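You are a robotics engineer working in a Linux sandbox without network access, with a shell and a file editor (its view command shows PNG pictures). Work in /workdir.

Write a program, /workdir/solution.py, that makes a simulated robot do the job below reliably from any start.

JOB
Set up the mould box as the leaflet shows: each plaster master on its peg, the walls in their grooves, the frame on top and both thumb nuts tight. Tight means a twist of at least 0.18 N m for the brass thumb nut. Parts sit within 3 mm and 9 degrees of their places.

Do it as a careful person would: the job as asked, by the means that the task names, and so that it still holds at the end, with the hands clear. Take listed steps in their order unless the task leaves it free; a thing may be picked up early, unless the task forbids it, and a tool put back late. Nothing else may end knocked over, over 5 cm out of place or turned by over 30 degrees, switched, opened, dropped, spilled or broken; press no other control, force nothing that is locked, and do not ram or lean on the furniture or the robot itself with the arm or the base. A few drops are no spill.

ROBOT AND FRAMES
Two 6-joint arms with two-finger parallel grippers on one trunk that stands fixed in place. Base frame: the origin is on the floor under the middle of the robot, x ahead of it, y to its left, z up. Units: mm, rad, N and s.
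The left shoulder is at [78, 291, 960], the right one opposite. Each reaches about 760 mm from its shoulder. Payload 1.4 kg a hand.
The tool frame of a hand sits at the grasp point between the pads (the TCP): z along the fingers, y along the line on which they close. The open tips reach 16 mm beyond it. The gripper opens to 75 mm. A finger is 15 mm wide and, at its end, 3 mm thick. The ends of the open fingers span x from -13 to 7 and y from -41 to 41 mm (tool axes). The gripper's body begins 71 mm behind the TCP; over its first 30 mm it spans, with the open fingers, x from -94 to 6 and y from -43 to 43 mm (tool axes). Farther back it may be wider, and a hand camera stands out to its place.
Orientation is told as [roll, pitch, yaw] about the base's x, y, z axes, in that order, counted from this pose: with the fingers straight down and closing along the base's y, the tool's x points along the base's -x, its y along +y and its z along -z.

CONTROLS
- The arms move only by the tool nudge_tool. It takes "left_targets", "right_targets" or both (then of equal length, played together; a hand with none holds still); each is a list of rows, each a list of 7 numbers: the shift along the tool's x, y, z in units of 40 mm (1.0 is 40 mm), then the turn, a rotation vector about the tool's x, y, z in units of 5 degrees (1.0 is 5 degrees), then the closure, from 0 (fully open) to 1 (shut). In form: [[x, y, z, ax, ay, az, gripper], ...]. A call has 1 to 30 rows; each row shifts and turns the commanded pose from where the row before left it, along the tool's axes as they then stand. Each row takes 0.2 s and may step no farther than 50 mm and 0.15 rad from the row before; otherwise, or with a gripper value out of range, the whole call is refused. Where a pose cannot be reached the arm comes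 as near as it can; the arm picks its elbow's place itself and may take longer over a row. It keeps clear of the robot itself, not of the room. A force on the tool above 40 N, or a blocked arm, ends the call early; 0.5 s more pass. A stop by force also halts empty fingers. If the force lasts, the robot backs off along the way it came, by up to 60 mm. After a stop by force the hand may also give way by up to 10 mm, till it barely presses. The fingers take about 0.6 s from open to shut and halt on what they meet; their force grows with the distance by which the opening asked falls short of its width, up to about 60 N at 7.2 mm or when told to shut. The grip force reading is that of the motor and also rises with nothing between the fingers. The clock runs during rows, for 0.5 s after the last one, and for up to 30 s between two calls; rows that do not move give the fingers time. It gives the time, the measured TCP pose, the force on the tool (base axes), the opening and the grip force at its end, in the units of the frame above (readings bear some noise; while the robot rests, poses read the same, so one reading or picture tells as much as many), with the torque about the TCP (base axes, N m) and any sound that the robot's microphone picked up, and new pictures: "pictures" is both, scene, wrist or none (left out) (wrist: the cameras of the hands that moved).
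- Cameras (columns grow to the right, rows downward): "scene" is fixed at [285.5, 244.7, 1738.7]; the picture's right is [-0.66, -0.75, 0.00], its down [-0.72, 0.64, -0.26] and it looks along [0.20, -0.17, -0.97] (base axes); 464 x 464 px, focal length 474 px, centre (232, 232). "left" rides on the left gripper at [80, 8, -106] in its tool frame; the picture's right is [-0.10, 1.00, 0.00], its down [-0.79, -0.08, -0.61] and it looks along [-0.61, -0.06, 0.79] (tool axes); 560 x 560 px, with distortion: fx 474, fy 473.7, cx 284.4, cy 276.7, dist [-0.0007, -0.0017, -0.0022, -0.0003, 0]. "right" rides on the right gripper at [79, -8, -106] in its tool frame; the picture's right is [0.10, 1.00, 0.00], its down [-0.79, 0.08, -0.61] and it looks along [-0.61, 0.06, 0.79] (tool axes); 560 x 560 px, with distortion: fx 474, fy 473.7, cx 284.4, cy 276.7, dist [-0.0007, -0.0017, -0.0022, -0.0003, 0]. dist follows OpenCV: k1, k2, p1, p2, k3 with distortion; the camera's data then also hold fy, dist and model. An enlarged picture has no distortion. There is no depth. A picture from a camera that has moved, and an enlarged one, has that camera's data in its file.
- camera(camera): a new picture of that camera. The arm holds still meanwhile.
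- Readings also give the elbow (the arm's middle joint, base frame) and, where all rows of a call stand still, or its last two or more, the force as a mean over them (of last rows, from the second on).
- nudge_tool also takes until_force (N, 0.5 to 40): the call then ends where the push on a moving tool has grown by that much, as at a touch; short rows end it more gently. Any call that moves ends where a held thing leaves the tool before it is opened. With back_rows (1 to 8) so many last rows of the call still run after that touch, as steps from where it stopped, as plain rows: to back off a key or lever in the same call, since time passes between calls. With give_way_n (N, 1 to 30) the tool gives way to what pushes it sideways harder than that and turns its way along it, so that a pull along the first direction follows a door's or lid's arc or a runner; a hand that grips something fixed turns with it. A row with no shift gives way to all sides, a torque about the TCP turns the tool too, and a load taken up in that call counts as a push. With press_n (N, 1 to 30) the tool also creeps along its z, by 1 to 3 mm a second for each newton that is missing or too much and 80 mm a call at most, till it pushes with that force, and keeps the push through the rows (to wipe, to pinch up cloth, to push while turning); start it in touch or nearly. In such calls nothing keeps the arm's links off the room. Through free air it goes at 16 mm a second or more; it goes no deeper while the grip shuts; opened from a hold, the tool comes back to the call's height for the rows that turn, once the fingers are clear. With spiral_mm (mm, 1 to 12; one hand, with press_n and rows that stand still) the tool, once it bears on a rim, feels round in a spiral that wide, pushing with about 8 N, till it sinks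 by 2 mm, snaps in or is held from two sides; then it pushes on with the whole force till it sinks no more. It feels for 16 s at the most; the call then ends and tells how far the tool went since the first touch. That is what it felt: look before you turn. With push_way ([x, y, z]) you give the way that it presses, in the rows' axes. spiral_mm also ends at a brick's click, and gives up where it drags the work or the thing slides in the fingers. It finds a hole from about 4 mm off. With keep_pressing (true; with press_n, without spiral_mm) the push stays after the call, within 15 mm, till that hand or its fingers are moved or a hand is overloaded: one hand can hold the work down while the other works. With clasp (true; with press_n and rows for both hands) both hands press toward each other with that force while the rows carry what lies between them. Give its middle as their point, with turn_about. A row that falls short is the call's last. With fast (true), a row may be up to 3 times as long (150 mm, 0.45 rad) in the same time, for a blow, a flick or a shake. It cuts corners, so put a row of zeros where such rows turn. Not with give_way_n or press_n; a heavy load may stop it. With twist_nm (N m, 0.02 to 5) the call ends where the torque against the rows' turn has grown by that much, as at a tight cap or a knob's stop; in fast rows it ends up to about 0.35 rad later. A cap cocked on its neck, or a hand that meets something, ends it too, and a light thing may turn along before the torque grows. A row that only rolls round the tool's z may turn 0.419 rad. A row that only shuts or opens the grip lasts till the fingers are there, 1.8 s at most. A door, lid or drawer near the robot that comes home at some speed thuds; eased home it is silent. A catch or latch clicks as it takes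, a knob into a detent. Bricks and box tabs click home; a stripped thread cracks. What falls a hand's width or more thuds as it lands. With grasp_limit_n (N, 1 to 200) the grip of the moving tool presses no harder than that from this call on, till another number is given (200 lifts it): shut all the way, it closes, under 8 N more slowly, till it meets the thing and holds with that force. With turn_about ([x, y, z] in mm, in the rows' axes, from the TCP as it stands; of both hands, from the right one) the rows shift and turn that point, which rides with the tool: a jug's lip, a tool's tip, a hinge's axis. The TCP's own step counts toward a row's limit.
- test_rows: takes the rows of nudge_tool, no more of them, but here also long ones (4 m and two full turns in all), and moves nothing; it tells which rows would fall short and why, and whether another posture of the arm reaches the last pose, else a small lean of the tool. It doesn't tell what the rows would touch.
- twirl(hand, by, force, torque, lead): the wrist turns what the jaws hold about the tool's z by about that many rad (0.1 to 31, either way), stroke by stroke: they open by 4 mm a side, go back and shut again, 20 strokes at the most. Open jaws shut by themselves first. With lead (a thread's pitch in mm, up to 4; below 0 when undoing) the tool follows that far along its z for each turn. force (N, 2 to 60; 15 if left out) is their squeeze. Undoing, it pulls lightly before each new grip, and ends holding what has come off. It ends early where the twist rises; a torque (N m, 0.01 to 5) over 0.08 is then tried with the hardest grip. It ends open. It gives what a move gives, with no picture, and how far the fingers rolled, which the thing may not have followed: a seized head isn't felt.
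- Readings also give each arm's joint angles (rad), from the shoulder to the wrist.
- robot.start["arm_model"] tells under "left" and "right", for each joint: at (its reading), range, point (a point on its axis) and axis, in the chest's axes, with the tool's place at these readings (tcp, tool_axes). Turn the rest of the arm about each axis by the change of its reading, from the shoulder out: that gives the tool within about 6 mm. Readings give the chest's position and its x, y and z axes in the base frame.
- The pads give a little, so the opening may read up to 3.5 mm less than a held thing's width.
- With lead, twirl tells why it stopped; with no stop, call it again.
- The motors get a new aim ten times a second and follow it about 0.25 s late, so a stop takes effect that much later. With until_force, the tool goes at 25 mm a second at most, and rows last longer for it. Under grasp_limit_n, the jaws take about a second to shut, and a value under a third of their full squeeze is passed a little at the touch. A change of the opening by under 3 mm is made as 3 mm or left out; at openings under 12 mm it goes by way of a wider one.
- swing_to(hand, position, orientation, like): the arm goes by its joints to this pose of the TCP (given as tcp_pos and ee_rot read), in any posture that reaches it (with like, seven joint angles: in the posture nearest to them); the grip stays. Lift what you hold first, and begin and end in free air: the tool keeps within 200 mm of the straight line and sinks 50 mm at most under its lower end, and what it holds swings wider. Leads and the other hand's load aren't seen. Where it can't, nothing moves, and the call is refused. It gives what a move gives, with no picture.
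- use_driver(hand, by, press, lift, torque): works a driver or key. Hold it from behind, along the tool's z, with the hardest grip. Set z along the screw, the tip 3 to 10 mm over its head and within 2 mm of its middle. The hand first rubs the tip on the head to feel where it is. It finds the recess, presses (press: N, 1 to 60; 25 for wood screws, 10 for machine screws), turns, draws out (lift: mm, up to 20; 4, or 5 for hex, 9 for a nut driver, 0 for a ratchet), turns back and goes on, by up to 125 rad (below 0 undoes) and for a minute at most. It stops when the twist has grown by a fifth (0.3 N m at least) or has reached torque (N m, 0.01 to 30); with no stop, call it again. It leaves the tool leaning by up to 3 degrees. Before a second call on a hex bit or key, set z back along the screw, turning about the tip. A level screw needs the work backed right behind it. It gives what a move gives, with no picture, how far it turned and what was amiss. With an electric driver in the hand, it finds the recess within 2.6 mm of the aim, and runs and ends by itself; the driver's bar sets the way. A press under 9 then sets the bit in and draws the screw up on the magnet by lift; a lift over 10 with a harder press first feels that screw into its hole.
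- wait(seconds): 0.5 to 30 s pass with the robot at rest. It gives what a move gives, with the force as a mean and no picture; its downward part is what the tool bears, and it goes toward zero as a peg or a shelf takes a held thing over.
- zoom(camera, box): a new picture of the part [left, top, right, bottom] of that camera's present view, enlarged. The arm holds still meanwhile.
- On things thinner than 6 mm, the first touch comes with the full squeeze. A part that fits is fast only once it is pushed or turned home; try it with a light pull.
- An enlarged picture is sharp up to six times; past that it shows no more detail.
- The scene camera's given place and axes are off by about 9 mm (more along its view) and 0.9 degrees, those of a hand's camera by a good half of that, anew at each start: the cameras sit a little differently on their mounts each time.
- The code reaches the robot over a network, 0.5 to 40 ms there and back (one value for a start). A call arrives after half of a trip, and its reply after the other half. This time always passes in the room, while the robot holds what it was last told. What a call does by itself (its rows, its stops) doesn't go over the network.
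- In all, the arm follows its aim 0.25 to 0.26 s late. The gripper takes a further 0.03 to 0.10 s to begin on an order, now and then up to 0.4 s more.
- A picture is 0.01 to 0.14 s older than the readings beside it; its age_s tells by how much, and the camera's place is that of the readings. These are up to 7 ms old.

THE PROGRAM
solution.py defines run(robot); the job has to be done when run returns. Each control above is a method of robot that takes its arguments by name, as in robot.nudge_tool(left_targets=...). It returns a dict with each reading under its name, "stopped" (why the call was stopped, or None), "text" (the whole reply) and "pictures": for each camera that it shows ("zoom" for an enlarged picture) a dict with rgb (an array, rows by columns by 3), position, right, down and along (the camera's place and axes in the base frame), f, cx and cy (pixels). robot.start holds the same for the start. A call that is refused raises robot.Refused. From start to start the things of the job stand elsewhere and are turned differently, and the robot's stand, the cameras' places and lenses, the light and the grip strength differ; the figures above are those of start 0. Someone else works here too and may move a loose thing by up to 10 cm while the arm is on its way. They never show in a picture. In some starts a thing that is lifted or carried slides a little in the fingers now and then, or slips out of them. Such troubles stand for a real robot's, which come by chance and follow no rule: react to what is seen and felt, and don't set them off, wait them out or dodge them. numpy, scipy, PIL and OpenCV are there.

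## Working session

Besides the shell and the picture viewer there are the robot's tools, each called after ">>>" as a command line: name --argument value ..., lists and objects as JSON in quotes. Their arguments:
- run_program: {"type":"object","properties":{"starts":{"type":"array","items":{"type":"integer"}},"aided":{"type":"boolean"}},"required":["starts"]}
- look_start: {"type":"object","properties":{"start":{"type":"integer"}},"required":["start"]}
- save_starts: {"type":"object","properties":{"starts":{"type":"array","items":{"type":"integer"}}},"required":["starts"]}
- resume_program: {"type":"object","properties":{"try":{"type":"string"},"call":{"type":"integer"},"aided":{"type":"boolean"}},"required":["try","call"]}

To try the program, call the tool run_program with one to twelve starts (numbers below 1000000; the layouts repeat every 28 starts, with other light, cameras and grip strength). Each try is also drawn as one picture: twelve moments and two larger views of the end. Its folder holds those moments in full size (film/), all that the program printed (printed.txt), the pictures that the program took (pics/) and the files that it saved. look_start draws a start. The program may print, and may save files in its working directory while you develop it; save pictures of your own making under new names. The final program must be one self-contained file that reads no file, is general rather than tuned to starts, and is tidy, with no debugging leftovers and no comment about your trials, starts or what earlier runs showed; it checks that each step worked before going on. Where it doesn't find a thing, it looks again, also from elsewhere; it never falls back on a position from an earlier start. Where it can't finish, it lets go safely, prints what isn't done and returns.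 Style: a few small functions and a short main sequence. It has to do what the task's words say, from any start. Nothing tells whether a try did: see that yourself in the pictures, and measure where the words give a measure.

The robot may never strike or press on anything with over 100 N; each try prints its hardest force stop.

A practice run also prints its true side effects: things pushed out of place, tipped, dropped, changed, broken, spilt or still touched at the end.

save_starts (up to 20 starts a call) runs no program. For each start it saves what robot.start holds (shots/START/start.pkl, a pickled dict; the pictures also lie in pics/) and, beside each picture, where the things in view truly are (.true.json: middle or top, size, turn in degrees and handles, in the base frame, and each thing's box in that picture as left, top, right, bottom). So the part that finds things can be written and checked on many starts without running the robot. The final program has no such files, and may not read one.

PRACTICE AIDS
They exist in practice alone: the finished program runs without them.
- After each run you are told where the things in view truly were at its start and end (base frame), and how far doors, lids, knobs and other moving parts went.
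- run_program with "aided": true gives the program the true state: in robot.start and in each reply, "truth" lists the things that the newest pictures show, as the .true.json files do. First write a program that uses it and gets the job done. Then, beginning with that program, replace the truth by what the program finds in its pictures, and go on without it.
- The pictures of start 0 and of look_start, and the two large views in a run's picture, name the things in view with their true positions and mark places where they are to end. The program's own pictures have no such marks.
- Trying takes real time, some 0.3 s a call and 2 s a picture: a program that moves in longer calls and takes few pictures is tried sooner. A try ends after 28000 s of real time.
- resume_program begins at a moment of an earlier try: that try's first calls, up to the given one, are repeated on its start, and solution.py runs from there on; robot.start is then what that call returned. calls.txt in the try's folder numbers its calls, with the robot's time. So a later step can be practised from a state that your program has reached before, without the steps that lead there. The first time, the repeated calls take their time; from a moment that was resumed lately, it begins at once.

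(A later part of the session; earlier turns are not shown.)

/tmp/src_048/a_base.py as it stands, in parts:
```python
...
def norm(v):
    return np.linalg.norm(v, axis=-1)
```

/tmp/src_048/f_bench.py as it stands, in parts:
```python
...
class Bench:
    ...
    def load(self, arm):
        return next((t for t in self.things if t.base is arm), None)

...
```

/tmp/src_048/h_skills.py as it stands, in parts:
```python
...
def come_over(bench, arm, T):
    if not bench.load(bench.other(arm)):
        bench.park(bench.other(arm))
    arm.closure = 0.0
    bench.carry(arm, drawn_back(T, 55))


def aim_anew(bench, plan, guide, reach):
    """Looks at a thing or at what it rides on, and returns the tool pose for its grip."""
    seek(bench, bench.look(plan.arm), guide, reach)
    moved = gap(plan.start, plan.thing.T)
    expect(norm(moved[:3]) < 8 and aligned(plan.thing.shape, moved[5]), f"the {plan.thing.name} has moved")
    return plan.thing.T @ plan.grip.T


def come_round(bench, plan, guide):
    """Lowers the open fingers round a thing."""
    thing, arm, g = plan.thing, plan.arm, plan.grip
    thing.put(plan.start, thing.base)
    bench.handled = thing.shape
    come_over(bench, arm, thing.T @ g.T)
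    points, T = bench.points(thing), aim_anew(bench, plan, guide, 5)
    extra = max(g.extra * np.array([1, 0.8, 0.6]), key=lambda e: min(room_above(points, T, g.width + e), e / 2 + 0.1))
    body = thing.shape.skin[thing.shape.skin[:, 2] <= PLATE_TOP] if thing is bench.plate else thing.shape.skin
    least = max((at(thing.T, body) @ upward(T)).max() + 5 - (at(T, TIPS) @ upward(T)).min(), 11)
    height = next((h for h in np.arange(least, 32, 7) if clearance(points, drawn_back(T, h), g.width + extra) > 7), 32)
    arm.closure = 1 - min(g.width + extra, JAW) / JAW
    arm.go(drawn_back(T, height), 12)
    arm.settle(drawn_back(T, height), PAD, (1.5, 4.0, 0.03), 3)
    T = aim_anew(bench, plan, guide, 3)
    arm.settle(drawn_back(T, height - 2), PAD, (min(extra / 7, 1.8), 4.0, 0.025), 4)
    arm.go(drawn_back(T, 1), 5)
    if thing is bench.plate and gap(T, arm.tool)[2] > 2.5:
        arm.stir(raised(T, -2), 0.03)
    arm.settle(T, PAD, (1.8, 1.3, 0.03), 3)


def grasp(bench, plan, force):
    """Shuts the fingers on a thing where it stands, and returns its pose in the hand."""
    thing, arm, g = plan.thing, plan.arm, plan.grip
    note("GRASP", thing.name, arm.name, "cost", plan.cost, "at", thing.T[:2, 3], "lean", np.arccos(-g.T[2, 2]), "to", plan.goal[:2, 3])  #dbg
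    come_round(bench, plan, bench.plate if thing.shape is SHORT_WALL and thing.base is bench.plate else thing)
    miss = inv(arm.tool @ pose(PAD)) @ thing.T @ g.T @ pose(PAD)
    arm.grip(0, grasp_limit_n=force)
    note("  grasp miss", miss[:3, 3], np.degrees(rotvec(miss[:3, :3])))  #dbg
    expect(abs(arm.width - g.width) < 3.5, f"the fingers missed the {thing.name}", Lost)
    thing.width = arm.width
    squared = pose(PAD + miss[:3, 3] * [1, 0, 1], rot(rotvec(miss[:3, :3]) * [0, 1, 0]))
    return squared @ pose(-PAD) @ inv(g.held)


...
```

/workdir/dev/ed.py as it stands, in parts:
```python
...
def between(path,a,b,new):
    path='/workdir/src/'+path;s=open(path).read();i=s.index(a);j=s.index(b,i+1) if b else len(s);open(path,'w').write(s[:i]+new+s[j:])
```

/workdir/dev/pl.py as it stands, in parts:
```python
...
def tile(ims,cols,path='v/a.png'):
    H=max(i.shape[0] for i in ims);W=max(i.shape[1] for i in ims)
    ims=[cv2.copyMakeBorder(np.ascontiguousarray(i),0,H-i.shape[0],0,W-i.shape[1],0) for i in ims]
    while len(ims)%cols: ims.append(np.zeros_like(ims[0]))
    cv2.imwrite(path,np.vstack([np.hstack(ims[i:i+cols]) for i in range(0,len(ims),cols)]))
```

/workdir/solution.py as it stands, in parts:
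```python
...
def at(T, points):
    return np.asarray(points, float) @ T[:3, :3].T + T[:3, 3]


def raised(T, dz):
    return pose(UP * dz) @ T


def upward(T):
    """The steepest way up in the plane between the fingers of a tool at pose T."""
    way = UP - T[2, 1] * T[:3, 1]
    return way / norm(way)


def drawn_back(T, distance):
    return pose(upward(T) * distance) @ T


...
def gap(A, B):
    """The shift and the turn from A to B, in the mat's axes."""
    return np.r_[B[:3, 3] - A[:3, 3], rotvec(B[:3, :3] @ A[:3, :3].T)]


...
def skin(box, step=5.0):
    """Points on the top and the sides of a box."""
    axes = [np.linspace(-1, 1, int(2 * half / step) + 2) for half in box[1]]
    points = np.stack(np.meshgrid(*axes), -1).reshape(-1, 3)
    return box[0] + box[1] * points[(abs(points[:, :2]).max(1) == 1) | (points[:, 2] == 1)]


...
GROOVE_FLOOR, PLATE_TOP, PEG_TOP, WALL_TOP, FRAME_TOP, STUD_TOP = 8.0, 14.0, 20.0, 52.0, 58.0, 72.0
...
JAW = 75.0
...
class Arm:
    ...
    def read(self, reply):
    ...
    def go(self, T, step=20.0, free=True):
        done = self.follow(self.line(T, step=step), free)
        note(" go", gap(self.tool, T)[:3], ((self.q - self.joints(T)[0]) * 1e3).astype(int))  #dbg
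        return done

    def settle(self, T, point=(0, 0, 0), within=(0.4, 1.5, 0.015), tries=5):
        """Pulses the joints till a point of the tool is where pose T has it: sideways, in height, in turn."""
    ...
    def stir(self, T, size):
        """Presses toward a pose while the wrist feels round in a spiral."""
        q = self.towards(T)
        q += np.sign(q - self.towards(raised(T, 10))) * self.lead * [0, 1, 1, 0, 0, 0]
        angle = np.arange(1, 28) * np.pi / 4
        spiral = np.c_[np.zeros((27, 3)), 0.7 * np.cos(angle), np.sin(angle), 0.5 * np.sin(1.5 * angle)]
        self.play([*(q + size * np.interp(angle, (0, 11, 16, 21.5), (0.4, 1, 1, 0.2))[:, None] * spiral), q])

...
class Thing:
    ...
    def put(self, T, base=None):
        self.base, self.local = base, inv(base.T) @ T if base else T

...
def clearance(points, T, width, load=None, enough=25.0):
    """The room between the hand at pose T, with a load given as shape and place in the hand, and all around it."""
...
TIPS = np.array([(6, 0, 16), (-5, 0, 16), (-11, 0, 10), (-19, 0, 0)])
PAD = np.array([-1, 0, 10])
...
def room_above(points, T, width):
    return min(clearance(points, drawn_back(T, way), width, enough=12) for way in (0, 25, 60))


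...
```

```bash
cd /workdir; cat > /tmp/e.py <<'E'
exec(open('/workdir/dev/ed.py').read())
between('h_skills.py','def come_round(','def grasp(','''def come_round(bench, plan, guide):
    """Lowers the open fingers round a thing; on the plate, till one of them is in its groove."""
    thing, arm, g = plan.thing, plan.arm, plan.grip
    thing.put(plan.start, thing.base)
    bench.handled = thing.shape
    come_over(bench, arm, thing.T @ g.T)
    points, T = bench.points(thing), aim_anew(bench, plan, guide, 5)
    extra = max(g.extra * np.array([1, 0.8, 0.6]), key=lambda e: min(room_above(points, T, g.width + e), e / 2 + 0.1))
    body = thing.shape.skin[thing.shape.skin[:, 2] <= PLATE_TOP] if thing is bench.plate else thing.shape.skin
    least = max((at(thing.T, body) @ upward(T)).max() + 5 - (at(T, TIPS) @ upward(T)).min(), 11)
    height = next((h for h in np.arange(least, 32, 7) if clearance(points, drawn_back(T, h), g.width + extra) > 7), 32)
    arm.closure = 1 - min(g.width + extra, JAW) / JAW
    for _ in range(3):
        arm.go(drawn_back(T, height), 12)
        arm.settle(drawn_back(T, height), PAD, (1.5, 4.0, 0.03), 3)
        T = aim_anew(bench, plan, guide, 3)
        arm.settle(drawn_back(T, height - 2), PAD, (min(extra / 7, 1.8), 4.0, 0.025), 4)
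        arm.go(drawn_back(T, 1), 5)
        if thing is bench.plate and gap(T, arm.tool)[2] > 2.5:
            arm.stir(raised(T, -2), 0.03)
        arm.settle(T, PAD, (1.8, 1.3, 0.03), 3)
        if thing is not bench.plate or gap(T, arm.tool)[2] < 3:
            return


''')
E
python3 /tmp/e.py; dev/build.sh final; python3 dev/check.py; grep -n -i -E "dbg|note\(|checkpoint|show\(|truth|pickle|open\(|start [0-9]|trial" solution.py; cp solution.py bak/final_049.py; cp -r src /tmp/src_049
```

```text
long line_bits 29
long fit 29
unused globals ['run']
unread attrs set()
2386 lines; >120: 0 >130: 0 >140: 0
```

>>> run_program --starts '[109,110,111,112,113,114,115,116,117,118,119,120]'

```text
start 109: the program ran to its end; ended at 1790 s after 1150 calls; force stops 0; side effects: none; picture: runs/049_start109/film.png
truly, at the start (base frame, mm): grooved mould plate middle [514.0, 173.0, 776.0], turned -77.0 degrees; wall block master middle [462.0, 309.0, 749.0], turned -14.0 degrees; double step master middle [381.0, 190.0, 751.0], turned -134.0 degrees; fluted column master middle [648.0, 125.0, 752.0], turned 38.0 degrees; floor square master middle [696.0, 169.0, 746.0], turned 135.0 degrees; long mould wall middle [562.0, 407.0, 767.0], turned -116.0 degrees; short mould wall middle [486.0, 443.0, 767.0], turned -116.0 degrees; long mould wall middle [524.0, 425.0, 767.0], turned -116.0 degrees; short mould wall middle [448.0, 461.0, 767.0], turned -116.0 degrees; clamping frame middle [559.0, -109.0, 757.0], turned -93.0 degrees; brass thumb nut middle [454.0, -87.0, 747.0], turned 32.0 degrees; brass thumb nut middle [449.0, -164.0, 747.0], turned 113.0 degrees; ribbed parts rest middle [559.0, -109.0, 747.0], turned -93.0 degrees; door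 middle [-100.0, 772.0, 999.0], turned to 0.0 degrees (shut 0.0, open 100.0); slotted parts holder middle [505.0, 434.0, 749.0], turned -116.0 degrees
truly, at the end (base frame, mm): grooved mould plate middle [416.0, 106.0, 776.0], turned -112.0 degrees; wall block master middle [441.0, 124.0, 763.0], turned -112.0 degrees; double step master middle [419.0, 74.0, 765.0], turned -112.0 degrees; fluted column master middle [389.0, 91.0, 766.0], turned -73.0 degrees; floor square master middle [411.0, 138.0, 760.0], turned 158.0 degrees; long mould wall middle [379.0, 121.0, 770.0], turned 68.0 degrees; short mould wall middle [438.0, 161.0, 770.0], turned 158.0 degrees; long mould wall middle [452.0, 92.0, 770.0], turned -112.0 degrees; clamping frame middle [415.0, 106.0, 795.0], turned -112.0 degrees; brass thumb nut middle [446.0, 181.0, 805.0], turned 142.0 degrees; brass thumb nut middle [385.0, 31.0, 805.0], turned 42.0 degrees; slotted parts holder middle [500.0, 435.0, 749.0], turned -115.0 degrees
truly, parts that move: door turns from 0 (shut) to 100 (open) degrees: 0 at the start, 0 to 0 on the way, 0 at the end
Trying again: the double step has moved.
Trying again: the plate is not where it was.
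Trying again: the right hand lost its load or met something.
The mould box is set up.

start 110: the program ran to its end; ended at 1315 s after 864 calls; force stops 0; side effects: none; picture: runs/049_start110/film.png
truly, at the start (base frame, mm): grooved mould plate middle [392.0, 133.0, 776.0], turned -157.0 degrees; wall block master middle [361.0, 365.0, 749.0], turned -132.0 degrees; double step master middle [340.0, 3.0, 751.0], turned 18.0 degrees; fluted column master middle [248.0, 39.0, 752.0], turned 74.0 degrees; floor square master middle [413.0, -88.0, 746.0], turned 4.0 degrees; long mould wall middle [563.0, 322.0, 767.0], turned -82.0 degrees; short mould wall middle [480.0, 311.0, 767.0], turned -82.0 degrees; long mould wall middle [522.0, 316.0, 767.0], turned -82.0 degrees; short mould wall middle [439.0, 305.0, 767.0], turned -82.0 degrees; clamping frame middle [523.0, -139.0, 757.0], turned -76.0 degrees; brass thumb nut middle [335.0, -116.0, 747.0], turned -64.0 degrees; brass thumb nut middle [340.0, -189.0, 747.0], turned 108.0 degrees; ribbed parts rest middle [523.0, -139.0, 747.0], turned -76.0 degrees; slotted parts holder middle [501.0, 314.0, 749.0], turned -82.0 degrees
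truly, at the end (base frame, mm): grooved mould plate middle [337.0, 48.0, 776.0], turned 142.0 degrees; wall block master middle [347.0, 19.0, 763.0], turned 141.0 degrees; double step master middle [306.0, 54.0, 765.0], turned 142.0 degrees; fluted column master middle [330.0, 78.0, 766.0], turned -174.0 degrees; floor square master middle [368.0, 43.0, 760.0], turned 142.0 degrees; long mould wall middle [361.0, 79.0, 770.0], turned -39.0 degrees; short mould wall middle [383.0, 11.0, 770.0], turned 52.0 degrees; long mould wall middle [312.0, 17.0, 770.0], turned 142.0 degrees; short mould wall middle [290.0, 85.0, 770.0], turned 52.0 degrees; clamping frame middle [337.0, 47.0, 795.0], turned -38.0 degrees; brass thumb nut middle [273.0, 98.0, 805.0], turned 54.0 degrees; brass thumb nut middle [400.0, -2.0, 805.0], turned -158.0 degrees; slotted parts holder middle [482.0, 311.0, 749.0], turned -82.0 degrees; ribbed parts rest middle [523.0, -139.0, 747.0], turned -76.0 degrees
Trying again: the right hand fell short.
The mould box is set up.

start 111: the program ran to its end; ended at 1713 s after 1098 calls; force stops 0; side effects: none; picture: runs/049_start111/film.png
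truly, at the start (base frame, mm): grooved mould plate middle [597.0, 55.0, 776.0], turned 88.0 degrees; wall block master middle [479.0, 57.0, 749.0], turned 127.0 degrees; double step master middle [338.0, 269.0, 751.0], turned -53.0 degrees; fluted column master middle [350.0, 41.0, 752.0], turned -172.0 degrees; floor square master middle [425.0, -9.0, 746.0], turned -1.0 degrees; long mould wall middle [537.0, 283.0, 767.0], turned -72.0 degrees; short mould wall middle [457.0, 257.0, 767.0], turned -72.0 degrees; long mould wall middle [497.0, 270.0, 767.0], turned -72.0 degrees; short mould wall middle [417.0, 245.0, 767.0], turned -72.0 degrees; clamping frame middle [592.0, -181.0, 757.0], turned -117.0 degrees; brass thumb nut middle [477.0, 5.0, 747.0], turned -149.0 degrees; brass thumb nut middle [439.0, -98.0, 747.0], turned 38.0 degrees; slotted parts holder middle [477.0, 264.0, 749.0], turned -72.0 degrees; ribbed parts rest middle [592.0, -181.0, 747.0], turned -117.0 degrees
truly, at the end (base frame, mm): grooved mould plate middle [416.0, 59.0, 776.0], turned 75.0 degrees; wall block master middle [392.0, 39.0, 763.0], turned -105.0 degrees; double step master middle [409.0, 91.0, 765.0], turned 75.0 degrees; fluted column master middle [440.0, 78.0, 766.0], turned 0.0 degrees; floor square master middle [423.0, 28.0, 760.0], turned 164.0 degrees; long mould wall middle [454.0, 49.0, 770.0], turned -105.0 degrees; short mould wall middle [432.0, 116.0, 770.0], turned -15.0 degrees; long mould wall middle [378.0, 70.0, 770.0], turned 74.0 degrees; clamping frame middle [416.0, 59.0, 795.0], turned -106.0 degrees; brass thumb nut middle [394.0, -19.0, 805.0], turned 151.0 degrees; brass thumb nut middle [437.0, 138.0, 805.0], turned -144.0 degrees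; slotted parts holder middle [477.0, 263.0, 749.0], turned -73.0 degrees; ribbed parts rest middle [591.0, -183.0, 747.0], turned -118.0 degrees
Trying again: the plate has moved.
Trying again: the plate has moved.
The mould box is set up.

start 112: the program ran to its end; ended at 1525 s after 980 calls; force stops 0; side effects: none; picture: runs/049_start112/film.png
truly, at the start (base frame, mm): grooved mould plate middle [491.0, 125.0, 776.0], turned 0.0 degrees; wall block master middle [362.0, 300.0, 749.0], turned -133.0 degrees; double step master middle [347.0, 221.0, 751.0], turned -102.0 degrees; fluted column master middle [447.0, -43.0, 752.0], turned -168.0 degrees; floor square master middle [385.0, -92.0, 746.0], turned -52.0 degrees; long mould wall middle [581.0, 339.0, 767.0], turned -75.0 degrees; short mould wall middle [500.0, 318.0, 767.0], turned -75.0 degrees; long mould wall middle [540.0, 328.0, 767.0], turned -75.0 degrees; short mould wall middle [459.0, 307.0, 767.0], turned -75.0 degrees; clamping frame middle [510.0, -210.0, 757.0], turned -66.0 degrees; brass thumb nut middle [364.0, 26.0, 747.0], turned -3.0 degrees; brass thumb nut middle [513.0, -44.0, 747.0], turned 148.0 degrees; slotted parts holder middle [520.0, 323.0, 749.0], turned -75.0 degrees; ribbed parts rest middle [510.0, -210.0, 747.0], turned -66.0 degrees
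truly, at the end (base frame, mm): grooved mould plate middle [420.0, 108.0, 776.0], turned 12.0 degrees; wall block master middle [391.0, 120.0, 763.0], turned -168.0 degrees; double step master middle [444.0, 129.0, 765.0], turned 12.0 degrees; fluted column master middle [447.0, 95.0, 766.0], turned -118.0 degrees; floor square master middle [396.0, 87.0, 760.0], turned 13.0 degrees; long mould wall middle [428.0, 70.0, 770.0], turned -168.0 degrees; short mould wall middle [477.0, 122.0, 770.0], turned -78.0 degrees; long mould wall middle [411.0, 147.0, 770.0], turned 13.0 degrees; short mould wall middle [362.0, 96.0, 770.0], turned -78.0 degrees; clamping frame middle [420.0, 108.0, 795.0], turned 13.0 degrees; brass thumb nut middle [341.0, 91.0, 805.0], turned 71.0 degrees; brass thumb nut middle [499.0, 126.0, 805.0], turned -80.0 degrees; slotted parts holder middle [520.0, 323.0, 749.0], turned -75.0 degrees; ribbed parts rest middle [510.0, -210.0, 747.0], turned -66.0 degrees
Trying again: the thumb nut is not where it was.
The mould box is set up.

start 113: the program ran to its end; ended at 1252 s after 845 calls; force stops 0; side effects: none; picture: runs/049_start113/film.png
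truly, at the start (base frame, mm): grooved mould plate middle [466.0, 107.0, 776.0], turned 113.0 degrees; wall block master middle [302.0, 154.0, 749.0], turned 63.0 degrees; double step master middle [321.0, 101.0, 751.0], turned 179.0 degrees; fluted column master middle [318.0, 53.0, 752.0], turned -61.0 degrees; floor square master middle [242.0, -154.0, 746.0], turned -71.0 degrees; long mould wall middle [448.0, 305.0, 767.0], turned -123.0 degrees; short mould wall middle [378.0, 351.0, 767.0], turned -123.0 degrees; long mould wall middle [413.0, 328.0, 767.0], turned -123.0 degrees; short mould wall middle [343.0, 374.0, 767.0], turned -123.0 degrees; clamping frame middle [426.0, -141.0, 757.0], turned -84.0 degrees; brass thumb nut middle [266.0, 4.0, 747.0], turned 116.0 degrees; brass thumb nut middle [321.0, -15.0, 747.0], turned -163.0 degrees; slotted parts holder middle [395.0, 339.0, 749.0], turned -123.0 degrees; ribbed parts rest middle [426.0, -141.0, 747.0], turned -84.0 degrees
truly, at the end (base frame, mm): grooved mould plate middle [435.0, 106.0, 776.0], turned 76.0 degrees; wall block master middle [412.0, 84.0, 763.0], turned 77.0 degrees; double step master middle [426.0, 136.0, 765.0], turned 76.0 degrees; fluted column master middle [458.0, 124.0, 766.0], turned -13.0 degrees; floor square master middle [444.0, 75.0, 760.0], turned -103.0 degrees; long mould wall middle [473.0, 97.0, 770.0], turned -104.0 degrees; short mould wall middle [448.0, 163.0, 770.0], turned 167.0 degrees; long mould wall middle [397.0, 115.0, 770.0], turned 76.0 degrees; short mould wall middle [421.0, 48.0, 770.0], turned 166.0 degrees; clamping frame middle [435.0, 105.0, 795.0], turned -104.0 degrees; brass thumb nut middle [454.0, 184.0, 805.0], turned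 14.0 degrees; brass thumb nut middle [416.0, 27.0, 805.0], turned -76.0 degrees; slotted parts holder middle [395.0, 339.0, 749.0], turned -123.0 degrees; ribbed parts rest middle [426.0, -141.0, 747.0], turned -84.0 degrees
The mould box is set up.

start 114: the program ran to its end; ended at 1514 s after 1007 calls; force stops 0; side effects: none; picture: runs/049_start114/film.png
truly, at the start (base frame, mm): grooved mould plate middle [557.0, 92.0, 776.0], turned -79.0 degrees; wall block master middle [683.0, 126.0, 749.0], turned 45.0 degrees; double step master middle [724.0, 362.0, 751.0], turned -51.0 degrees; fluted column master middle [413.0, 196.0, 752.0], turned 174.0 degrees; floor square master middle [382.0, 119.0, 746.0], turned 131.0 degrees; long mould wall middle [596.0, 360.0, 767.0], turned -72.0 degrees; short mould wall middle [517.0, 334.0, 767.0], turned -72.0 degrees; long mould wall middle [556.0, 347.0, 767.0], turned -72.0 degrees; short mould wall middle [477.0, 321.0, 767.0], turned -72.0 degrees; clamping frame middle [559.0, -189.0, 757.0], turned -84.0 degrees; brass thumb nut middle [403.0, -48.0, 747.0], turned 37.0 degrees; brass thumb nut middle [442.0, 120.0, 747.0], turned 175.0 degrees; door middle [-100.0, 672.0, 999.0], turned to 0.0 degrees (shut 0.0, open 100.0); ribbed parts rest middle [559.0, -189.0, 747.0], turned -84.0 degrees; slotted parts holder middle [537.0, 341.0, 749.0], turned -72.0 degrees
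truly, at the end (base frame, mm): grooved mould plate middle [414.0, 106.0, 776.0], turned -91.0 degrees; wall block master middle [431.0, 132.0, 763.0], turned -91.0 degrees; double step master middle [429.0, 78.0, 765.0], turned -90.0 degrees; fluted column master middle [394.0, 82.0, 766.0], turned 99.0 degrees; floor square master middle [399.0, 134.0, 760.0], turned -1.0 degrees; long mould wall middle [375.0, 107.0, 770.0], turned 89.0 degrees; short mould wall middle [415.0, 165.0, 770.0], turned -1.0 degrees; long mould wall middle [453.0, 105.0, 770.0], turned -91.0 degrees; clamping frame middle [413.0, 105.0, 795.0], turned -91.0 degrees; brass thumb nut middle [413.0, 25.0, 805.0], turned -174.0 degrees; brass thumb nut middle [415.0, 187.0, 805.0], turned -99.0 degrees; slotted parts holder middle [522.0, 334.0, 749.0], turned -72.0 degrees; ribbed parts rest middle [559.0, -189.0, 747.0], turned -84.0 degrees
truly, parts that move: door turns from 0 (shut) to 100 (open) degrees: 0 at the start, 0 to 0 on the way, 0 at the end
Trying again: the wall block has moved.
Trying again: the double step has moved.
The mould box is set up.

start 115: the program ran to its end; ended at 1460 s after 939 calls; force stops 0; side effects: none; picture: runs/049_start115/film.png
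truly, at the start (base frame, mm): grooved mould plate middle [443.0, 190.0, 776.0], turned 80.0 degrees; wall block master middle [295.0, 494.0, 749.0], turned 9.0 degrees; double step master middle [255.0, 376.0, 751.0], turned -101.0 degrees; fluted column master middle [296.0, 314.0, 752.0], turned -6.0 degrees; floor square master middle [258.0, 130.0, 746.0], turned -66.0 degrees; long mould wall middle [488.0, 380.0, 767.0], turned -118.0 degrees; short mould wall middle [414.0, 419.0, 767.0], turned -118.0 degrees; long mould wall middle [451.0, 400.0, 767.0], turned -118.0 degrees; short mould wall middle [377.0, 439.0, 767.0], turned -118.0 degrees; clamping frame middle [430.0, -34.0, 757.0], turned -108.0 degrees; brass thumb nut middle [236.0, -37.0, 747.0], turned -171.0 degrees; brass thumb nut middle [315.0, 68.0, 747.0], turned 88.0 degrees; ribbed parts rest middle [430.0, -34.0, 747.0], turned -108.0 degrees; slotted parts holder middle [432.0, 409.0, 749.0], turned -118.0 degrees
truly, at the end (base frame, mm): grooved mould plate middle [444.0, 190.0, 776.0], turned 80.0 degrees; wall block master middle [423.0, 168.0, 763.0], turned 80.0 degrees; double step master middle [434.0, 221.0, 765.0], turned 80.0 degrees; fluted column master middle [467.0, 211.0, 766.0], turned -110.0 degrees; floor square master middle [455.0, 160.0, 760.0], turned 80.0 degrees; long mould wall middle [482.0, 184.0, 770.0], turned -100.0 degrees; short mould wall middle [454.0, 249.0, 770.0], turned 170.0 degrees; long mould wall middle [405.0, 197.0, 770.0], turned 80.0 degrees; clamping frame middle [443.0, 190.0, 795.0], turned -100.0 degrees; brass thumb nut middle [458.0, 270.0, 805.0], turned 56.0 degrees; brass thumb nut middle [430.0, 111.0, 805.0], turned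 156.0 degrees; slotted parts holder middle [432.0, 410.0, 749.0], turned -118.0 degrees; ribbed parts rest middle [430.0, -34.0, 747.0], turned -108.0 degrees
Trying again: the wall block is not where it was.
The mould box is set up.

start 116: the program ran to its end; ended at 1228 s after 830 calls; force stops 0; side effects: none; picture: runs/049_start116/film.png
truly, at the start (base frame, mm): grooved mould plate middle [426.0, 85.0, 776.0], turned -14.0 degrees; wall block master middle [331.0, 337.0, 749.0], turned 160.0 degrees; double step master middle [272.0, 16.0, 751.0], turned -112.0 degrees; fluted column master middle [351.0, -137.0, 752.0], turned -20.0 degrees; floor square master middle [281.0, -124.0, 746.0], turned -48.0 degrees; long mould wall middle [545.0, 350.0, 767.0], turned -97.0 degrees; short mould wall middle [461.0, 361.0, 767.0], turned -97.0 degrees; long mould wall middle [503.0, 355.0, 767.0], turned -97.0 degrees; short mould wall middle [420.0, 366.0, 767.0], turned -97.0 degrees; clamping frame middle [486.0, -147.0, 757.0], turned -94.0 degrees; brass thumb nut middle [412.0, 246.0, 747.0], turned -91.0 degrees; brass thumb nut middle [273.0, 87.0, 747.0], turned -107.0 degrees; ribbed parts rest middle [486.0, -147.0, 747.0], turned -94.0 degrees; slotted parts holder middle [482.0, 358.0, 749.0], turned -97.0 degrees
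truly, at the end (base frame, mm): grooved mould plate middle [366.0, 82.0, 776.0], turned -25.0 degrees; wall block master middle [349.0, 109.0, 763.0], turned 155.0 degrees; double step master middle [398.0, 84.0, 765.0], turned -24.0 degrees; fluted column master middle [380.0, 55.0, 766.0], turned 43.0 degrees; floor square master middle [334.0, 80.0, 760.0], turned 155.0 degrees; long mould wall middle [349.0, 48.0, 770.0], turned 155.0 degrees; short mould wall middle [420.0, 58.0, 770.0], turned -115.0 degrees; long mould wall middle [382.0, 118.0, 770.0], turned -25.0 degrees; clamping frame middle [366.0, 83.0, 795.0], turned -25.0 degrees; brass thumb nut middle [292.0, 117.0, 805.0], turned 164.0 degrees; brass thumb nut middle [439.0, 48.0, 805.0], turned 178.0 degrees; slotted parts holder middle [482.0, 358.0, 749.0], turned -97.0 degrees; ribbed parts rest middle [486.0, -147.0, 747.0], turned -94.0 degrees; door lever middle [89.0, 722.0, 1021.0], turned to -0.0 degrees (shut 0.0, open 40.0)
truly, parts that move: door lever turns from 0 (shut) to 40 (open) degrees: -0 at the start, -0 to -0 on the way, -0 at the end
The mould box is set up.

start 117: the program ran to its end; ended at 1230 s after 831 calls; force stops 0; side effects: none; picture: runs/049_start117/film.png
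truly, at the start (base frame, mm): grooved mould plate middle [467.0, 130.0, 776.0], turned 127.0 degrees; wall block master middle [349.0, 303.0, 749.0], turned -139.0 degrees; double step master middle [326.0, 199.0, 751.0], turned -101.0 degrees; fluted column master middle [307.0, -159.0, 752.0], turned 91.0 degrees; floor square master middle [351.0, -177.0, 746.0], turned -49.0 degrees; long mould wall middle [541.0, 357.0, 767.0], turned -89.0 degrees; short mould wall middle [457.0, 356.0, 767.0], turned -89.0 degrees; long mould wall middle [499.0, 356.0, 767.0], turned -89.0 degrees; short mould wall middle [415.0, 355.0, 767.0], turned -89.0 degrees; clamping frame middle [494.0, -130.0, 757.0], turned -83.0 degrees; brass thumb nut middle [582.0, -208.0, 747.0], turned 87.0 degrees; brass thumb nut middle [255.0, -155.0, 747.0], turned 114.0 degrees; slotted parts holder middle [478.0, 356.0, 749.0], turned -89.0 degrees; ribbed parts rest middle [494.0, -130.0, 747.0], turned -83.0 degrees; leaflet middle [734.0, 21.0, 873.0], turned -97.0 degrees
truly, at the end (base frame, mm): grooved mould plate middle [361.0, 49.0, 776.0], turned 126.0 degrees; wall block master middle [363.0, 18.0, 763.0], turned -54.0 degrees; double step master middle [333.0, 63.0, 765.0], turned 126.0 degrees; fluted column master middle [362.0, 79.0, 766.0], turned 71.0 degrees; floor square master middle [391.0, 36.0, 760.0], turned 36.0 degrees; long mould wall middle [393.0, 73.0, 770.0], turned -54.0 degrees; short mould wall middle [327.0, 97.0, 770.0], turned -144.0 degrees; long mould wall middle [330.0, 27.0, 770.0], turned 126.0 degrees; short mould wall middle [397.0, 2.0, 770.0], turned 36.0 degrees; clamping frame middle [362.0, 49.0, 795.0], turned -54.0 degrees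; brass thumb nut middle [313.0, 115.0, 805.0], turned 87.0 degrees; brass thumb nut middle [409.0, -16.0, 805.0], turned -115.0 degrees; slotted parts holder middle [478.0, 356.0, 749.0], turned -89.0 degrees; ribbed parts rest middle [494.0, -130.0, 747.0], turned -83.0 degrees
The mould box is set up.

start 118: the program ran to its end; ended at 1507 s after 963 calls; force stops 0; side effects: none; picture: runs/049_start118/film.png
truly, at the start (base frame, mm): grooved mould plate middle [525.0, 28.0, 776.0], turned -92.0 degrees; wall block master middle [737.0, 250.0, 749.0], turned 149.0 degrees; double step master middle [451.0, 269.0, 751.0], turned 92.0 degrees; fluted column master middle [376.0, -52.0, 752.0], turned -73.0 degrees; floor square master middle [412.0, -328.0, 746.0], turned -100.0 degrees; long mould wall middle [642.0, 247.0, 767.0], turned -92.0 degrees; short mould wall middle [558.0, 250.0, 767.0], turned -92.0 degrees; long mould wall middle [600.0, 249.0, 767.0], turned -92.0 degrees; short mould wall middle [516.0, 251.0, 767.0], turned -92.0 degrees; clamping frame middle [624.0, -260.0, 757.0], turned -86.0 degrees; brass thumb nut middle [460.0, -199.0, 747.0], turned 10.0 degrees; brass thumb nut middle [413.0, 91.0, 747.0], turned -36.0 degrees; door middle [-100.0, 622.0, 999.0], turned to 0.0 degrees (shut 0.0, open 100.0)
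truly, at the end (base frame, mm): grooved mould plate middle [417.0, 62.0, 776.0], turned -106.0 degrees; wall block master middle [440.0, 82.0, 763.0], turned -106.0 degrees; double step master middle [423.0, 31.0, 765.0], turned -106.0 degrees; fluted column master middle [392.0, 44.0, 766.0], turned 64.0 degrees; floor square master middle [409.0, 93.0, 760.0], turned -16.0 degrees; long mould wall middle [380.0, 73.0, 770.0], turned 74.0 degrees; short mould wall middle [433.0, 119.0, 770.0], turned -16.0 degrees; long mould wall middle [455.0, 52.0, 770.0], turned -106.0 degrees; clamping frame middle [417.0, 61.0, 795.0], turned -106.0 degrees; brass thumb nut middle [394.0, -16.0, 805.0], turned -46.0 degrees; brass thumb nut middle [439.0, 140.0, 805.0], turned -90.0 degrees; slotted parts holder middle [566.0, 247.0, 749.0], turned -92.0 degrees; ribbed parts rest middle [624.0, -260.0, 747.0], turned -86.0 degrees
truly, parts that move: door turns from 0 (shut) to 100 (open) degrees: 0 at the start, 0 to 0 on the way, 0 at the end
The mould box is set up.

start 119: the program ran to its end; ended at 1484 s after 986 calls; force stops 0; side effects: none; picture: runs/049_start119/film.png
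truly, at the start (base frame, mm): grooved mould plate middle [552.0, 128.0, 776.0], turned -76.0 degrees; wall block master middle [463.0, 336.0, 749.0], turned 120.0 degrees; double step master middle [352.0, 437.0, 751.0], turned 45.0 degrees; fluted column master middle [487.0, -41.0, 752.0], turned -2.0 degrees; floor square master middle [459.0, -125.0, 746.0], turned -55.0 degrees; long mould wall middle [665.0, 365.0, 767.0], turned -88.0 degrees; short mould wall middle [581.0, 362.0, 767.0], turned -88.0 degrees; long mould wall middle [623.0, 363.0, 767.0], turned -88.0 degrees; short mould wall middle [539.0, 361.0, 767.0], turned -88.0 degrees; clamping frame middle [574.0, -170.0, 757.0], turned -90.0 degrees; brass thumb nut middle [396.0, -78.0, 747.0], turned 57.0 degrees; brass thumb nut middle [407.0, 205.0, 747.0], turned -50.0 degrees; door middle [-100.0, 722.0, 999.0], turned to 0.0 degrees (shut 0.0, open 100.0); ribbed parts rest middle [574.0, -170.0, 747.0], turned -90.0 degrees; slotted parts holder middle [602.0, 363.0, 749.0], turned -88.0 degrees
truly, at the end (base frame, mm): grooved mould plate middle [424.0, 99.0, 776.0], turned -94.0 degrees; wall block master middle [443.0, 123.0, 763.0], turned 86.0 degrees; double step master middle [437.0, 69.0, 765.0], turned -94.0 degrees; fluted column master middle [403.0, 76.0, 766.0], turned -157.0 degrees; floor square master middle [410.0, 128.0, 760.0], turned 176.0 degrees; long mould wall middle [385.0, 102.0, 770.0], turned 86.0 degrees; short mould wall middle [427.0, 157.0, 770.0], turned 176.0 degrees; long mould wall middle [463.0, 96.0, 770.0], turned -94.0 degrees; short mould wall middle [420.0, 40.0, 770.0], turned -4.0 degrees; clamping frame middle [425.0, 98.0, 795.0],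 turned -94.0 degrees; brass thumb nut middle [418.0, 18.0, 805.0], turned -5.0 degrees; brass thumb nut middle [430.0, 179.0, 805.0], turned -129.0 degrees; slotted parts holder middle [588.0, 363.0, 749.0], turned -89.0 degrees; ribbed parts rest middle [574.0, -170.0, 747.0], turned -90.0 degrees
truly, parts that move: door turns from 0 (shut) to 100 (open) degrees: 0 at the start, 0 to 0 on the way, 0 at the end
Trying again: the thumb nut is not where it was.
The mould box is set up.

start 120: the program ran to its end; ended at 1562 s after 1036 calls; force stops 0; side effects: none; picture: runs/049_start120/film.png
truly, at the start (base frame, mm): grooved mould plate middle [596.0, 51.0, 776.0], turned 87.0 degrees; wall block master middle [486.0, 443.0, 749.0], turned 145.0 degrees; double step master middle [351.0, 72.0, 751.0], turned 167.0 degrees; fluted column master middle [484.0, 148.0, 752.0], turned 73.0 degrees; floor square master middle [512.0, 208.0, 746.0], turned 10.0 degrees; long mould wall middle [609.0, 302.0, 767.0], turned -114.0 degrees; short mould wall middle [532.0, 336.0, 767.0], turned -114.0 degrees; long mould wall middle [571.0, 319.0, 767.0], turned -114.0 degrees; short mould wall middle [494.0, 353.0, 767.0], turned -114.0 degrees; clamping frame middle [599.0, -170.0, 757.0], turned -84.0 degrees; brass thumb nut middle [465.0, 100.0, 747.0], turned -165.0 degrees; brass thumb nut middle [350.0, -221.0, 747.0], turned 70.0 degrees; ribbed parts rest middle [599.0, -170.0, 747.0], turned -84.0 degrees; door middle [-100.0, 672.0, 999.0], turned to 0.0 degrees (shut 0.0, open 100.0); slotted parts holder middle [551.0, 328.0, 749.0], turned -114.0 degrees
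truly, at the end (base frame, mm): grooved mould plate middle [415.0, 79.0, 776.0], turned 76.0 degrees; wall block master middle [392.0, 59.0, 763.0], turned 76.0 degrees; double step master middle [407.0, 110.0, 765.0], turned 76.0 degrees; fluted column master middle [439.0, 98.0, 766.0], turned -29.0 degrees; floor square master middle [424.0, 48.0, 760.0], turned 166.0 degrees; long mould wall middle [453.0, 70.0, 770.0], turned -104.0 degrees; long mould wall middle [377.0, 89.0, 770.0], turned 76.0 degrees; short mould wall middle [430.0, 136.0, 770.0], turned 166.0 degrees; clamping frame middle [415.0, 78.0, 795.0], turned -104.0 degrees; brass thumb nut middle [435.0, 158.0, 805.0], turned -76.0 degrees; brass thumb nut middle [395.0, 1.0, 805.0], turned 171.0 degrees; slotted parts holder middle [544.0, 330.0, 749.0], turned -115.0 degrees; ribbed parts rest middle [599.0, -170.0, 747.0], turned -84.0 degrees
truly, parts that move: door turns from 0 (shut) to 100 (open) degrees: 0 at the start, 0 to 0 on the way, 0 at the end
Trying again: the long wall has moved.
Trying again: the thumb nut is not where it was.
The mould box is set up.
```

```bash
cd /workdir; ls runs/049_start109 runs/049_start109/film; ls runs/049_start109/pics | tail -5; tail -25 runs/049_start109/calls.txt | cut -c1-260; cat runs/049_start109/printed.txt
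```

```text
runs/049_start109:
calls.txt
film
film.png
pics
printed.txt
solution.py

runs/049_start109/film:
00_0s.png
01_37s.png
02_113s.png
03_181s.png
04_256s.png
05_434s.png
06_612s.png
07_934s.png
08_1094s.png
09_1291s.png
10_1597s.png
11_1790s.png
964_left.png
983_left.json
983_left.png
999_left.json
999_left.png
1126 1761.4 s nudge_tool
1127 1762.3 s nudge_tool
1128 1763.8 s nudge_tool
1129 1765.4 s nudge_tool
1130 1767.1 s nudge_tool
1131 1768.0 s nudge_tool
1132 1769.1 s nudge_tool
1133 1770.1 s nudge_tool
1134 1771.0 s nudge_tool
1135 1772.0 s nudge_tool
1136 1772.9 s nudge_tool
1137 1773.8 s nudge_tool
1138 1774.8 s nudge_tool
1139 1775.7 s nudge_tool
1140 1776.5 s swing_to
1141 1777.4 s nudge_tool
1142 1779.1 s nudge_tool
1143 1779.8 s swing_to
1144 1780.8 s nudge_tool
1145 1782.1 s nudge_tool
1146 1782.8 s swing_to
1147 1783.7 s nudge_tool
1148 1785.1 s nudge_tool
1149 1789.4 s nudge_tool
1150 1790.2 s swing_to
Trying again: the double step has moved.
Trying again: the plate is not where it was.
Trying again: the right hand lost its load or met something.
The mould box is set up.
```

View /workdir/runs/049_start109/film.png

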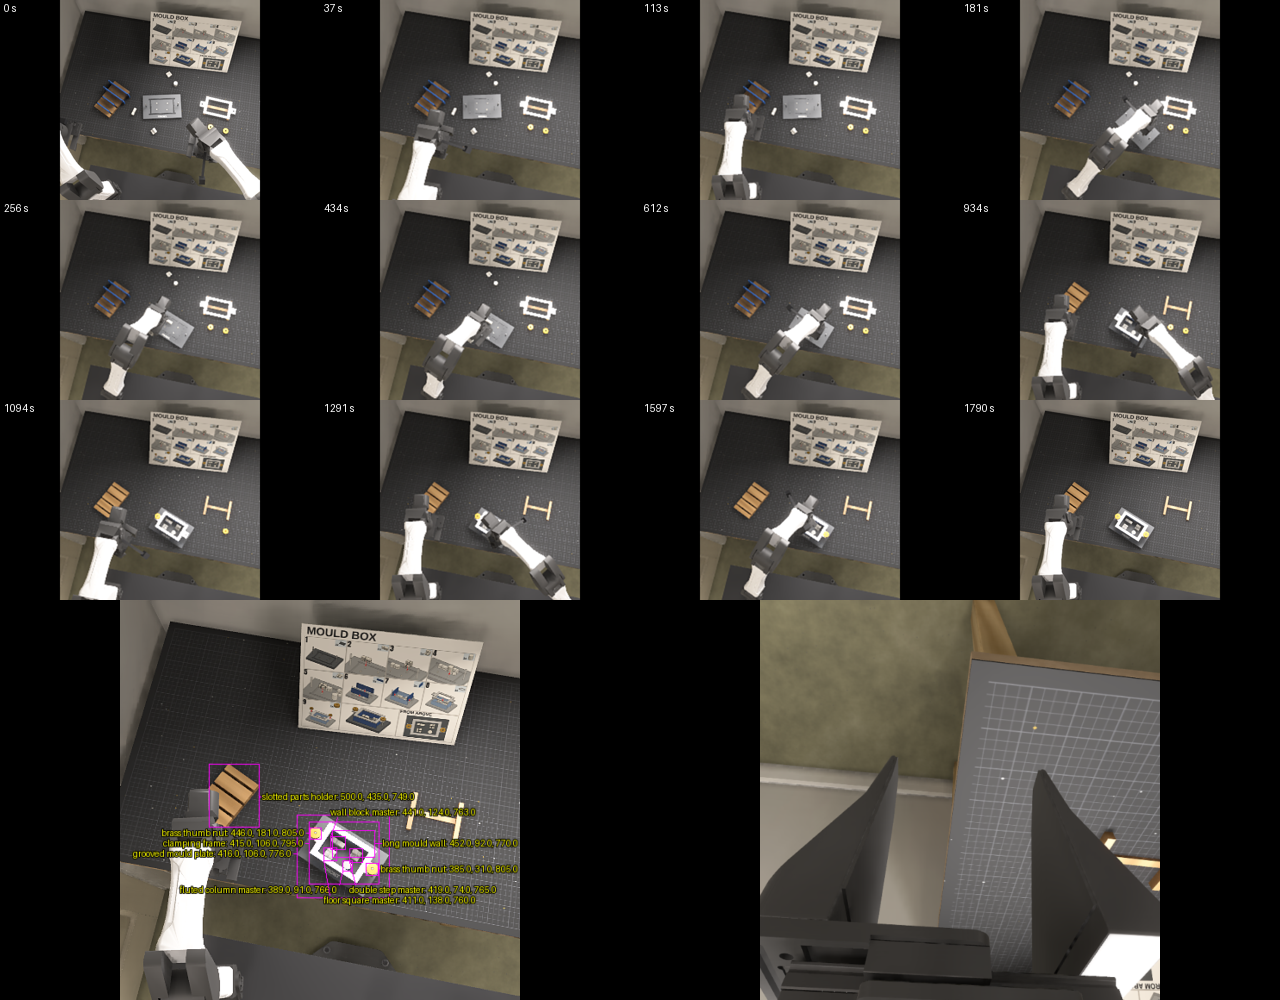

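```bash
cd /workdir; cat > dev/ends049.py <<'E'
import numpy as np
# plate; block; step; column; floor; long walls; short walls; frame; nuts  (true end places as reported)
D={109:"416 106 776 -112;441 124 763 -112;419 74 765 -112;389 91 766 -73;411 138 760 158;379 121 770 68,452 92 770 -112;438 161 770 158;415 106 795 -112;446 181 805 0,385 31 805 0",
110:"337 48 776 142;347 19 763 141;306 54 765 142;330 78 766 0;368 43 760 142;361 79 770 -39,312 17 770 142;383 11 770 52,290 85 770 52;337 47 795 -38;273 98 805 0,400 -2 805 0",
111:"416 59 776 75;392 39 763 -105;409 91 765 75;440 78 766 0;423 28 760 164;454 49 770 -105,378 70 770 74;432 116 770 -15;416 59 795 -106;394 -19 805 0,437 138 805 0",
112:"420 108 776 12;391 120 763 -168;444 129 765 12;447 95 766 0;396 87 760 13;428 70 770 -168,411 147 770 13;477 122 770 -78,362 96 770 -78;420 108 795 13;341 91 805 0,499 126 805 0",
113:"435 106 776 76;412 84 763 77;426 136 765 76;458 124 766 0;444 75 760 -103;473 97 770 -104,397 115 770 76;448 163 770 167,421 48 770 166;435 105 795 -104;454 184 805 0,416 27 805 0",
114:"414 106 776 -91;431 132 763 -91;429 78 765 -90;394 82 766 0;399 134 760 -1;375 107 770 89,453 105 770 -91;415 165 770 -1;413 105 795 -91;413 25 805 0,415 187 805 0",
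115:"444 190 776 80;423 168 763 80;434 221 765 80;467 211 766 0;455 160 760 80;482 184 770 -100,405 197 770 80;454 249 770 170;443 190 795 -100;458 270 805 0,430 111 805 0",
116:"366 82 776 -25;349 109 763 155;398 84 765 -24;380 55 766 0;334 80 760 155;349 48 770 155,382 118 770 -25;420 58 770 -115;366 83 795 -25;292 117 805 0,439 48 805 0",
117:"361 49 776 126;363 18 763 -54;333 63 765 126;362 79 766 0;391 36 760 36;393 73 770 -54,330 27 770 126;327 97 770 -144,397 2 770 36;362 49 795 -54;313 115 805 0,409 -16 805 0",
118:"417 62 776 -106;440 82 763 -106;423 31 765 -106;392 44 766 0;409 93 760 -16;380 73 770 74,455 52 770 -106;433 119 770 -16;417 61 795 -106;394 -16 805 0,439 140 805 0",
119:"424 99 776 -94;443 123 763 86;437 69 765 -94;403 76 766 0;410 128 760 176;385 102 770 86,463 96 770 -94;427 157 770 176,420 40 770 -4;425 98 795 -94;418 18 805 0,430 179 805 0",
120:"415 79 776 76;392 59 763 76;407 110 765 76;439 98 766 0;424 48 760 166;453 70 770 -104,377 89 770 76;430 136 770 166;415 78 795 -104;435 158 805 0,395 1 805 0"}
S=[([(-26,17,0)],763.5,180),([(28,15,0)],765,360),([(24,-19,0)],766,0),([(-28,-16,0)],760,90),([(0,39,0),(0,-39,180)],770,360),([(-59,0,90),(59,0,90)],770,180),([(0,0,0)],795,180),([(-81,0,0),(81,0,0)],805.5,0)]
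for k,s in D.items():
    g=[[np.array(x.split(),float) for x in p.split(',')] for p in s.split(';')];p=g[0][0];a=np.radians(p[3]);R=np.array([[np.cos(a),np.sin(a)],[-np.sin(a),np.cos(a)]]);worst=[0,0];n=0
    for things,(seats,z,per) in zip(g[1:],S):
        for t in things:
            l=R@(t[:2]-p[:2]);q=min(seats,key=lambda q:np.hypot(*(l-q[:2])));n+=1
            worst=np.maximum(worst,[np.linalg.norm([*(l-q[:2]),t[2]-z]),abs((t[3]-p[3]-q[2]+per/2)%per-per/2) if per else 0])
    print(k,n,'of 11 listed; worst mm, deg',worst.round(1))
E
python3 dev/ends049.py; python3 - <<'E'
import glob,json,cv2,numpy as np,os
print(open(sorted(glob.glob('/workdir/runs/049_start109/pics/99*.json'))[0]).read()[:600])
E
```

```text
109 10 of 11 listed; worst mm, deg [1. 0.]
110 11 of 11 listed; worst mm, deg [1. 1.]
111 10 of 11 listed; worst mm, deg [1.2 1. ]
112 11 of 11 listed; worst mm, deg [1.9 1. ]
113 11 of 11 listed; worst mm, deg [1.5 1. ]
114 10 of 11 listed; worst mm, deg [1.4 1. ]
115 10 of 11 listed; worst mm, deg [1. 0.]
116 10 of 11 listed; worst mm, deg [1.4 1. ]
117 11 of 11 listed; worst mm, deg [1.5 0. ]
118 10 of 11 listed; worst mm, deg [1. 0.]
119 11 of 11 listed; worst mm, deg [1.4 0. ]
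120 10 of 11 listed; worst mm, deg [1.2 0. ]
{"position": [444.0, 101.3, 935.1], "right": [-0.9965, -0.0566, -0.0623], "down": [-0.0824, 0.8044, 0.5883], "along": [0.0168, 0.5914, -0.8062], "f": 474.0, "cx": 284.4, "cy": 276.7, "fy": 473.7, "dist": [-0.0007, -0.0017, -0.0022, -0.0003, 0], "model": "radial", "age_s": 0.124}
```

```bash
cd /workdir; cat > dev/t42.py <<'E'
import glob,json,cv2,numpy as np,sys
sys.path.insert(0,'dev');from pl import tile
P={109:(416,106),111:(416,59),114:(414,106),115:(444,190),116:(366,82),118:(417,62),120:(415,79)}
ims=[]
for k,p in P.items():
    rows=[]
    for f in sorted(glob.glob(f'runs/049_start{k}/pics/*.json'),key=lambda f:int(f.split('/')[-1].split('_')[0])):
        d=json.load(open(f))
        if 'scene' in f or np.hypot(*np.subtract(d['position'][:2],p))>190: continue
        im=cv2.imread(f[:-4]+'png').astype(int);rows.append((f,((im[...,0]>im[...,2]*1.4+10)).sum()))
    m=max(r[1] for r in rows);f=[r for r in rows if r[1]>0.62*m][-1][0]
    im=cv2.resize(cv2.imread(f[:-4]+'png'),(400,400),interpolation=cv2.INTER_AREA);cv2.putText(im,f"{k} {f.split('/')[-1][:-5]}",(4,16),0,.55,(0,255,255),1);ims.append(im)
tile(ims,4)
E
python3 dev/t42.py
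```

```text
(no output)
```

View /workdir/v/a.png

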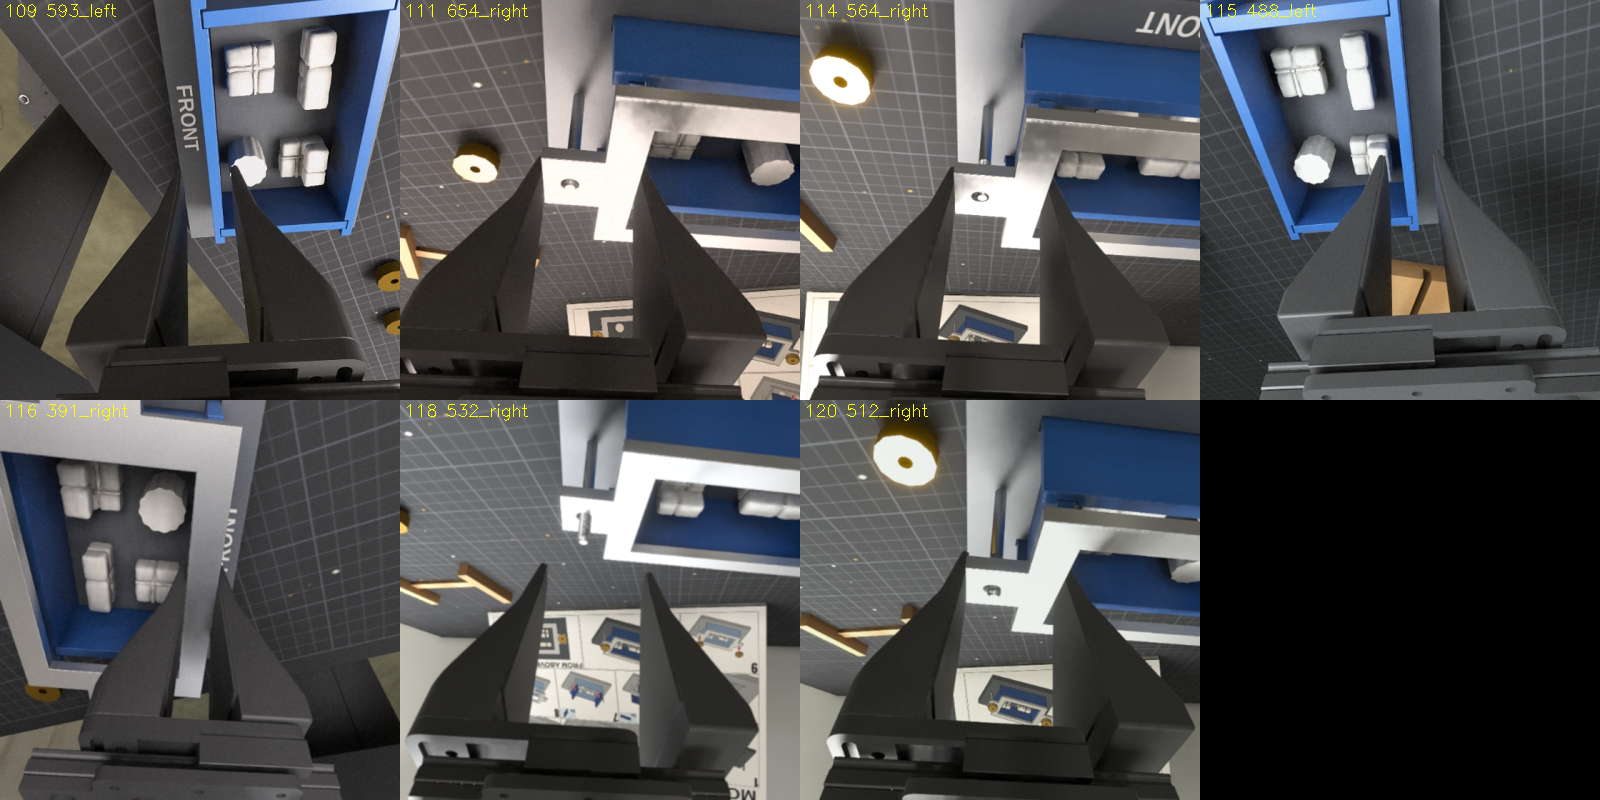

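```bash
cd /workdir; cat > dev/t42.py <<'E'
import glob,json,cv2,numpy as np,sys
sys.path.insert(0,'dev');from pl import tile
P={111:654,114:564,116:391,118:532,120:512}
ims=[]
for k,n in P.items():
    fs=[f for f in sorted(glob.glob(f'runs/049_start{k}/pics/*_left.png'),key=lambda f:int(f.split('/')[-1].split('_')[0])) if int(f.split('/')[-1].split('_')[0])<n]
    for f in fs[-1:]+fs[-5:-4]:
        im=cv2.resize(cv2.imread(f),(380,380),interpolation=cv2.INTER_AREA);cv2.putText(im,f"{k} {f.split('/')[-1][:-4]}",(4,16),0,.55,(0,255,255),1);ims.append(im)
tile(ims[::2]+ims[1::2],5)
E
python3 dev/t42.py
```

```text
(no output)
```

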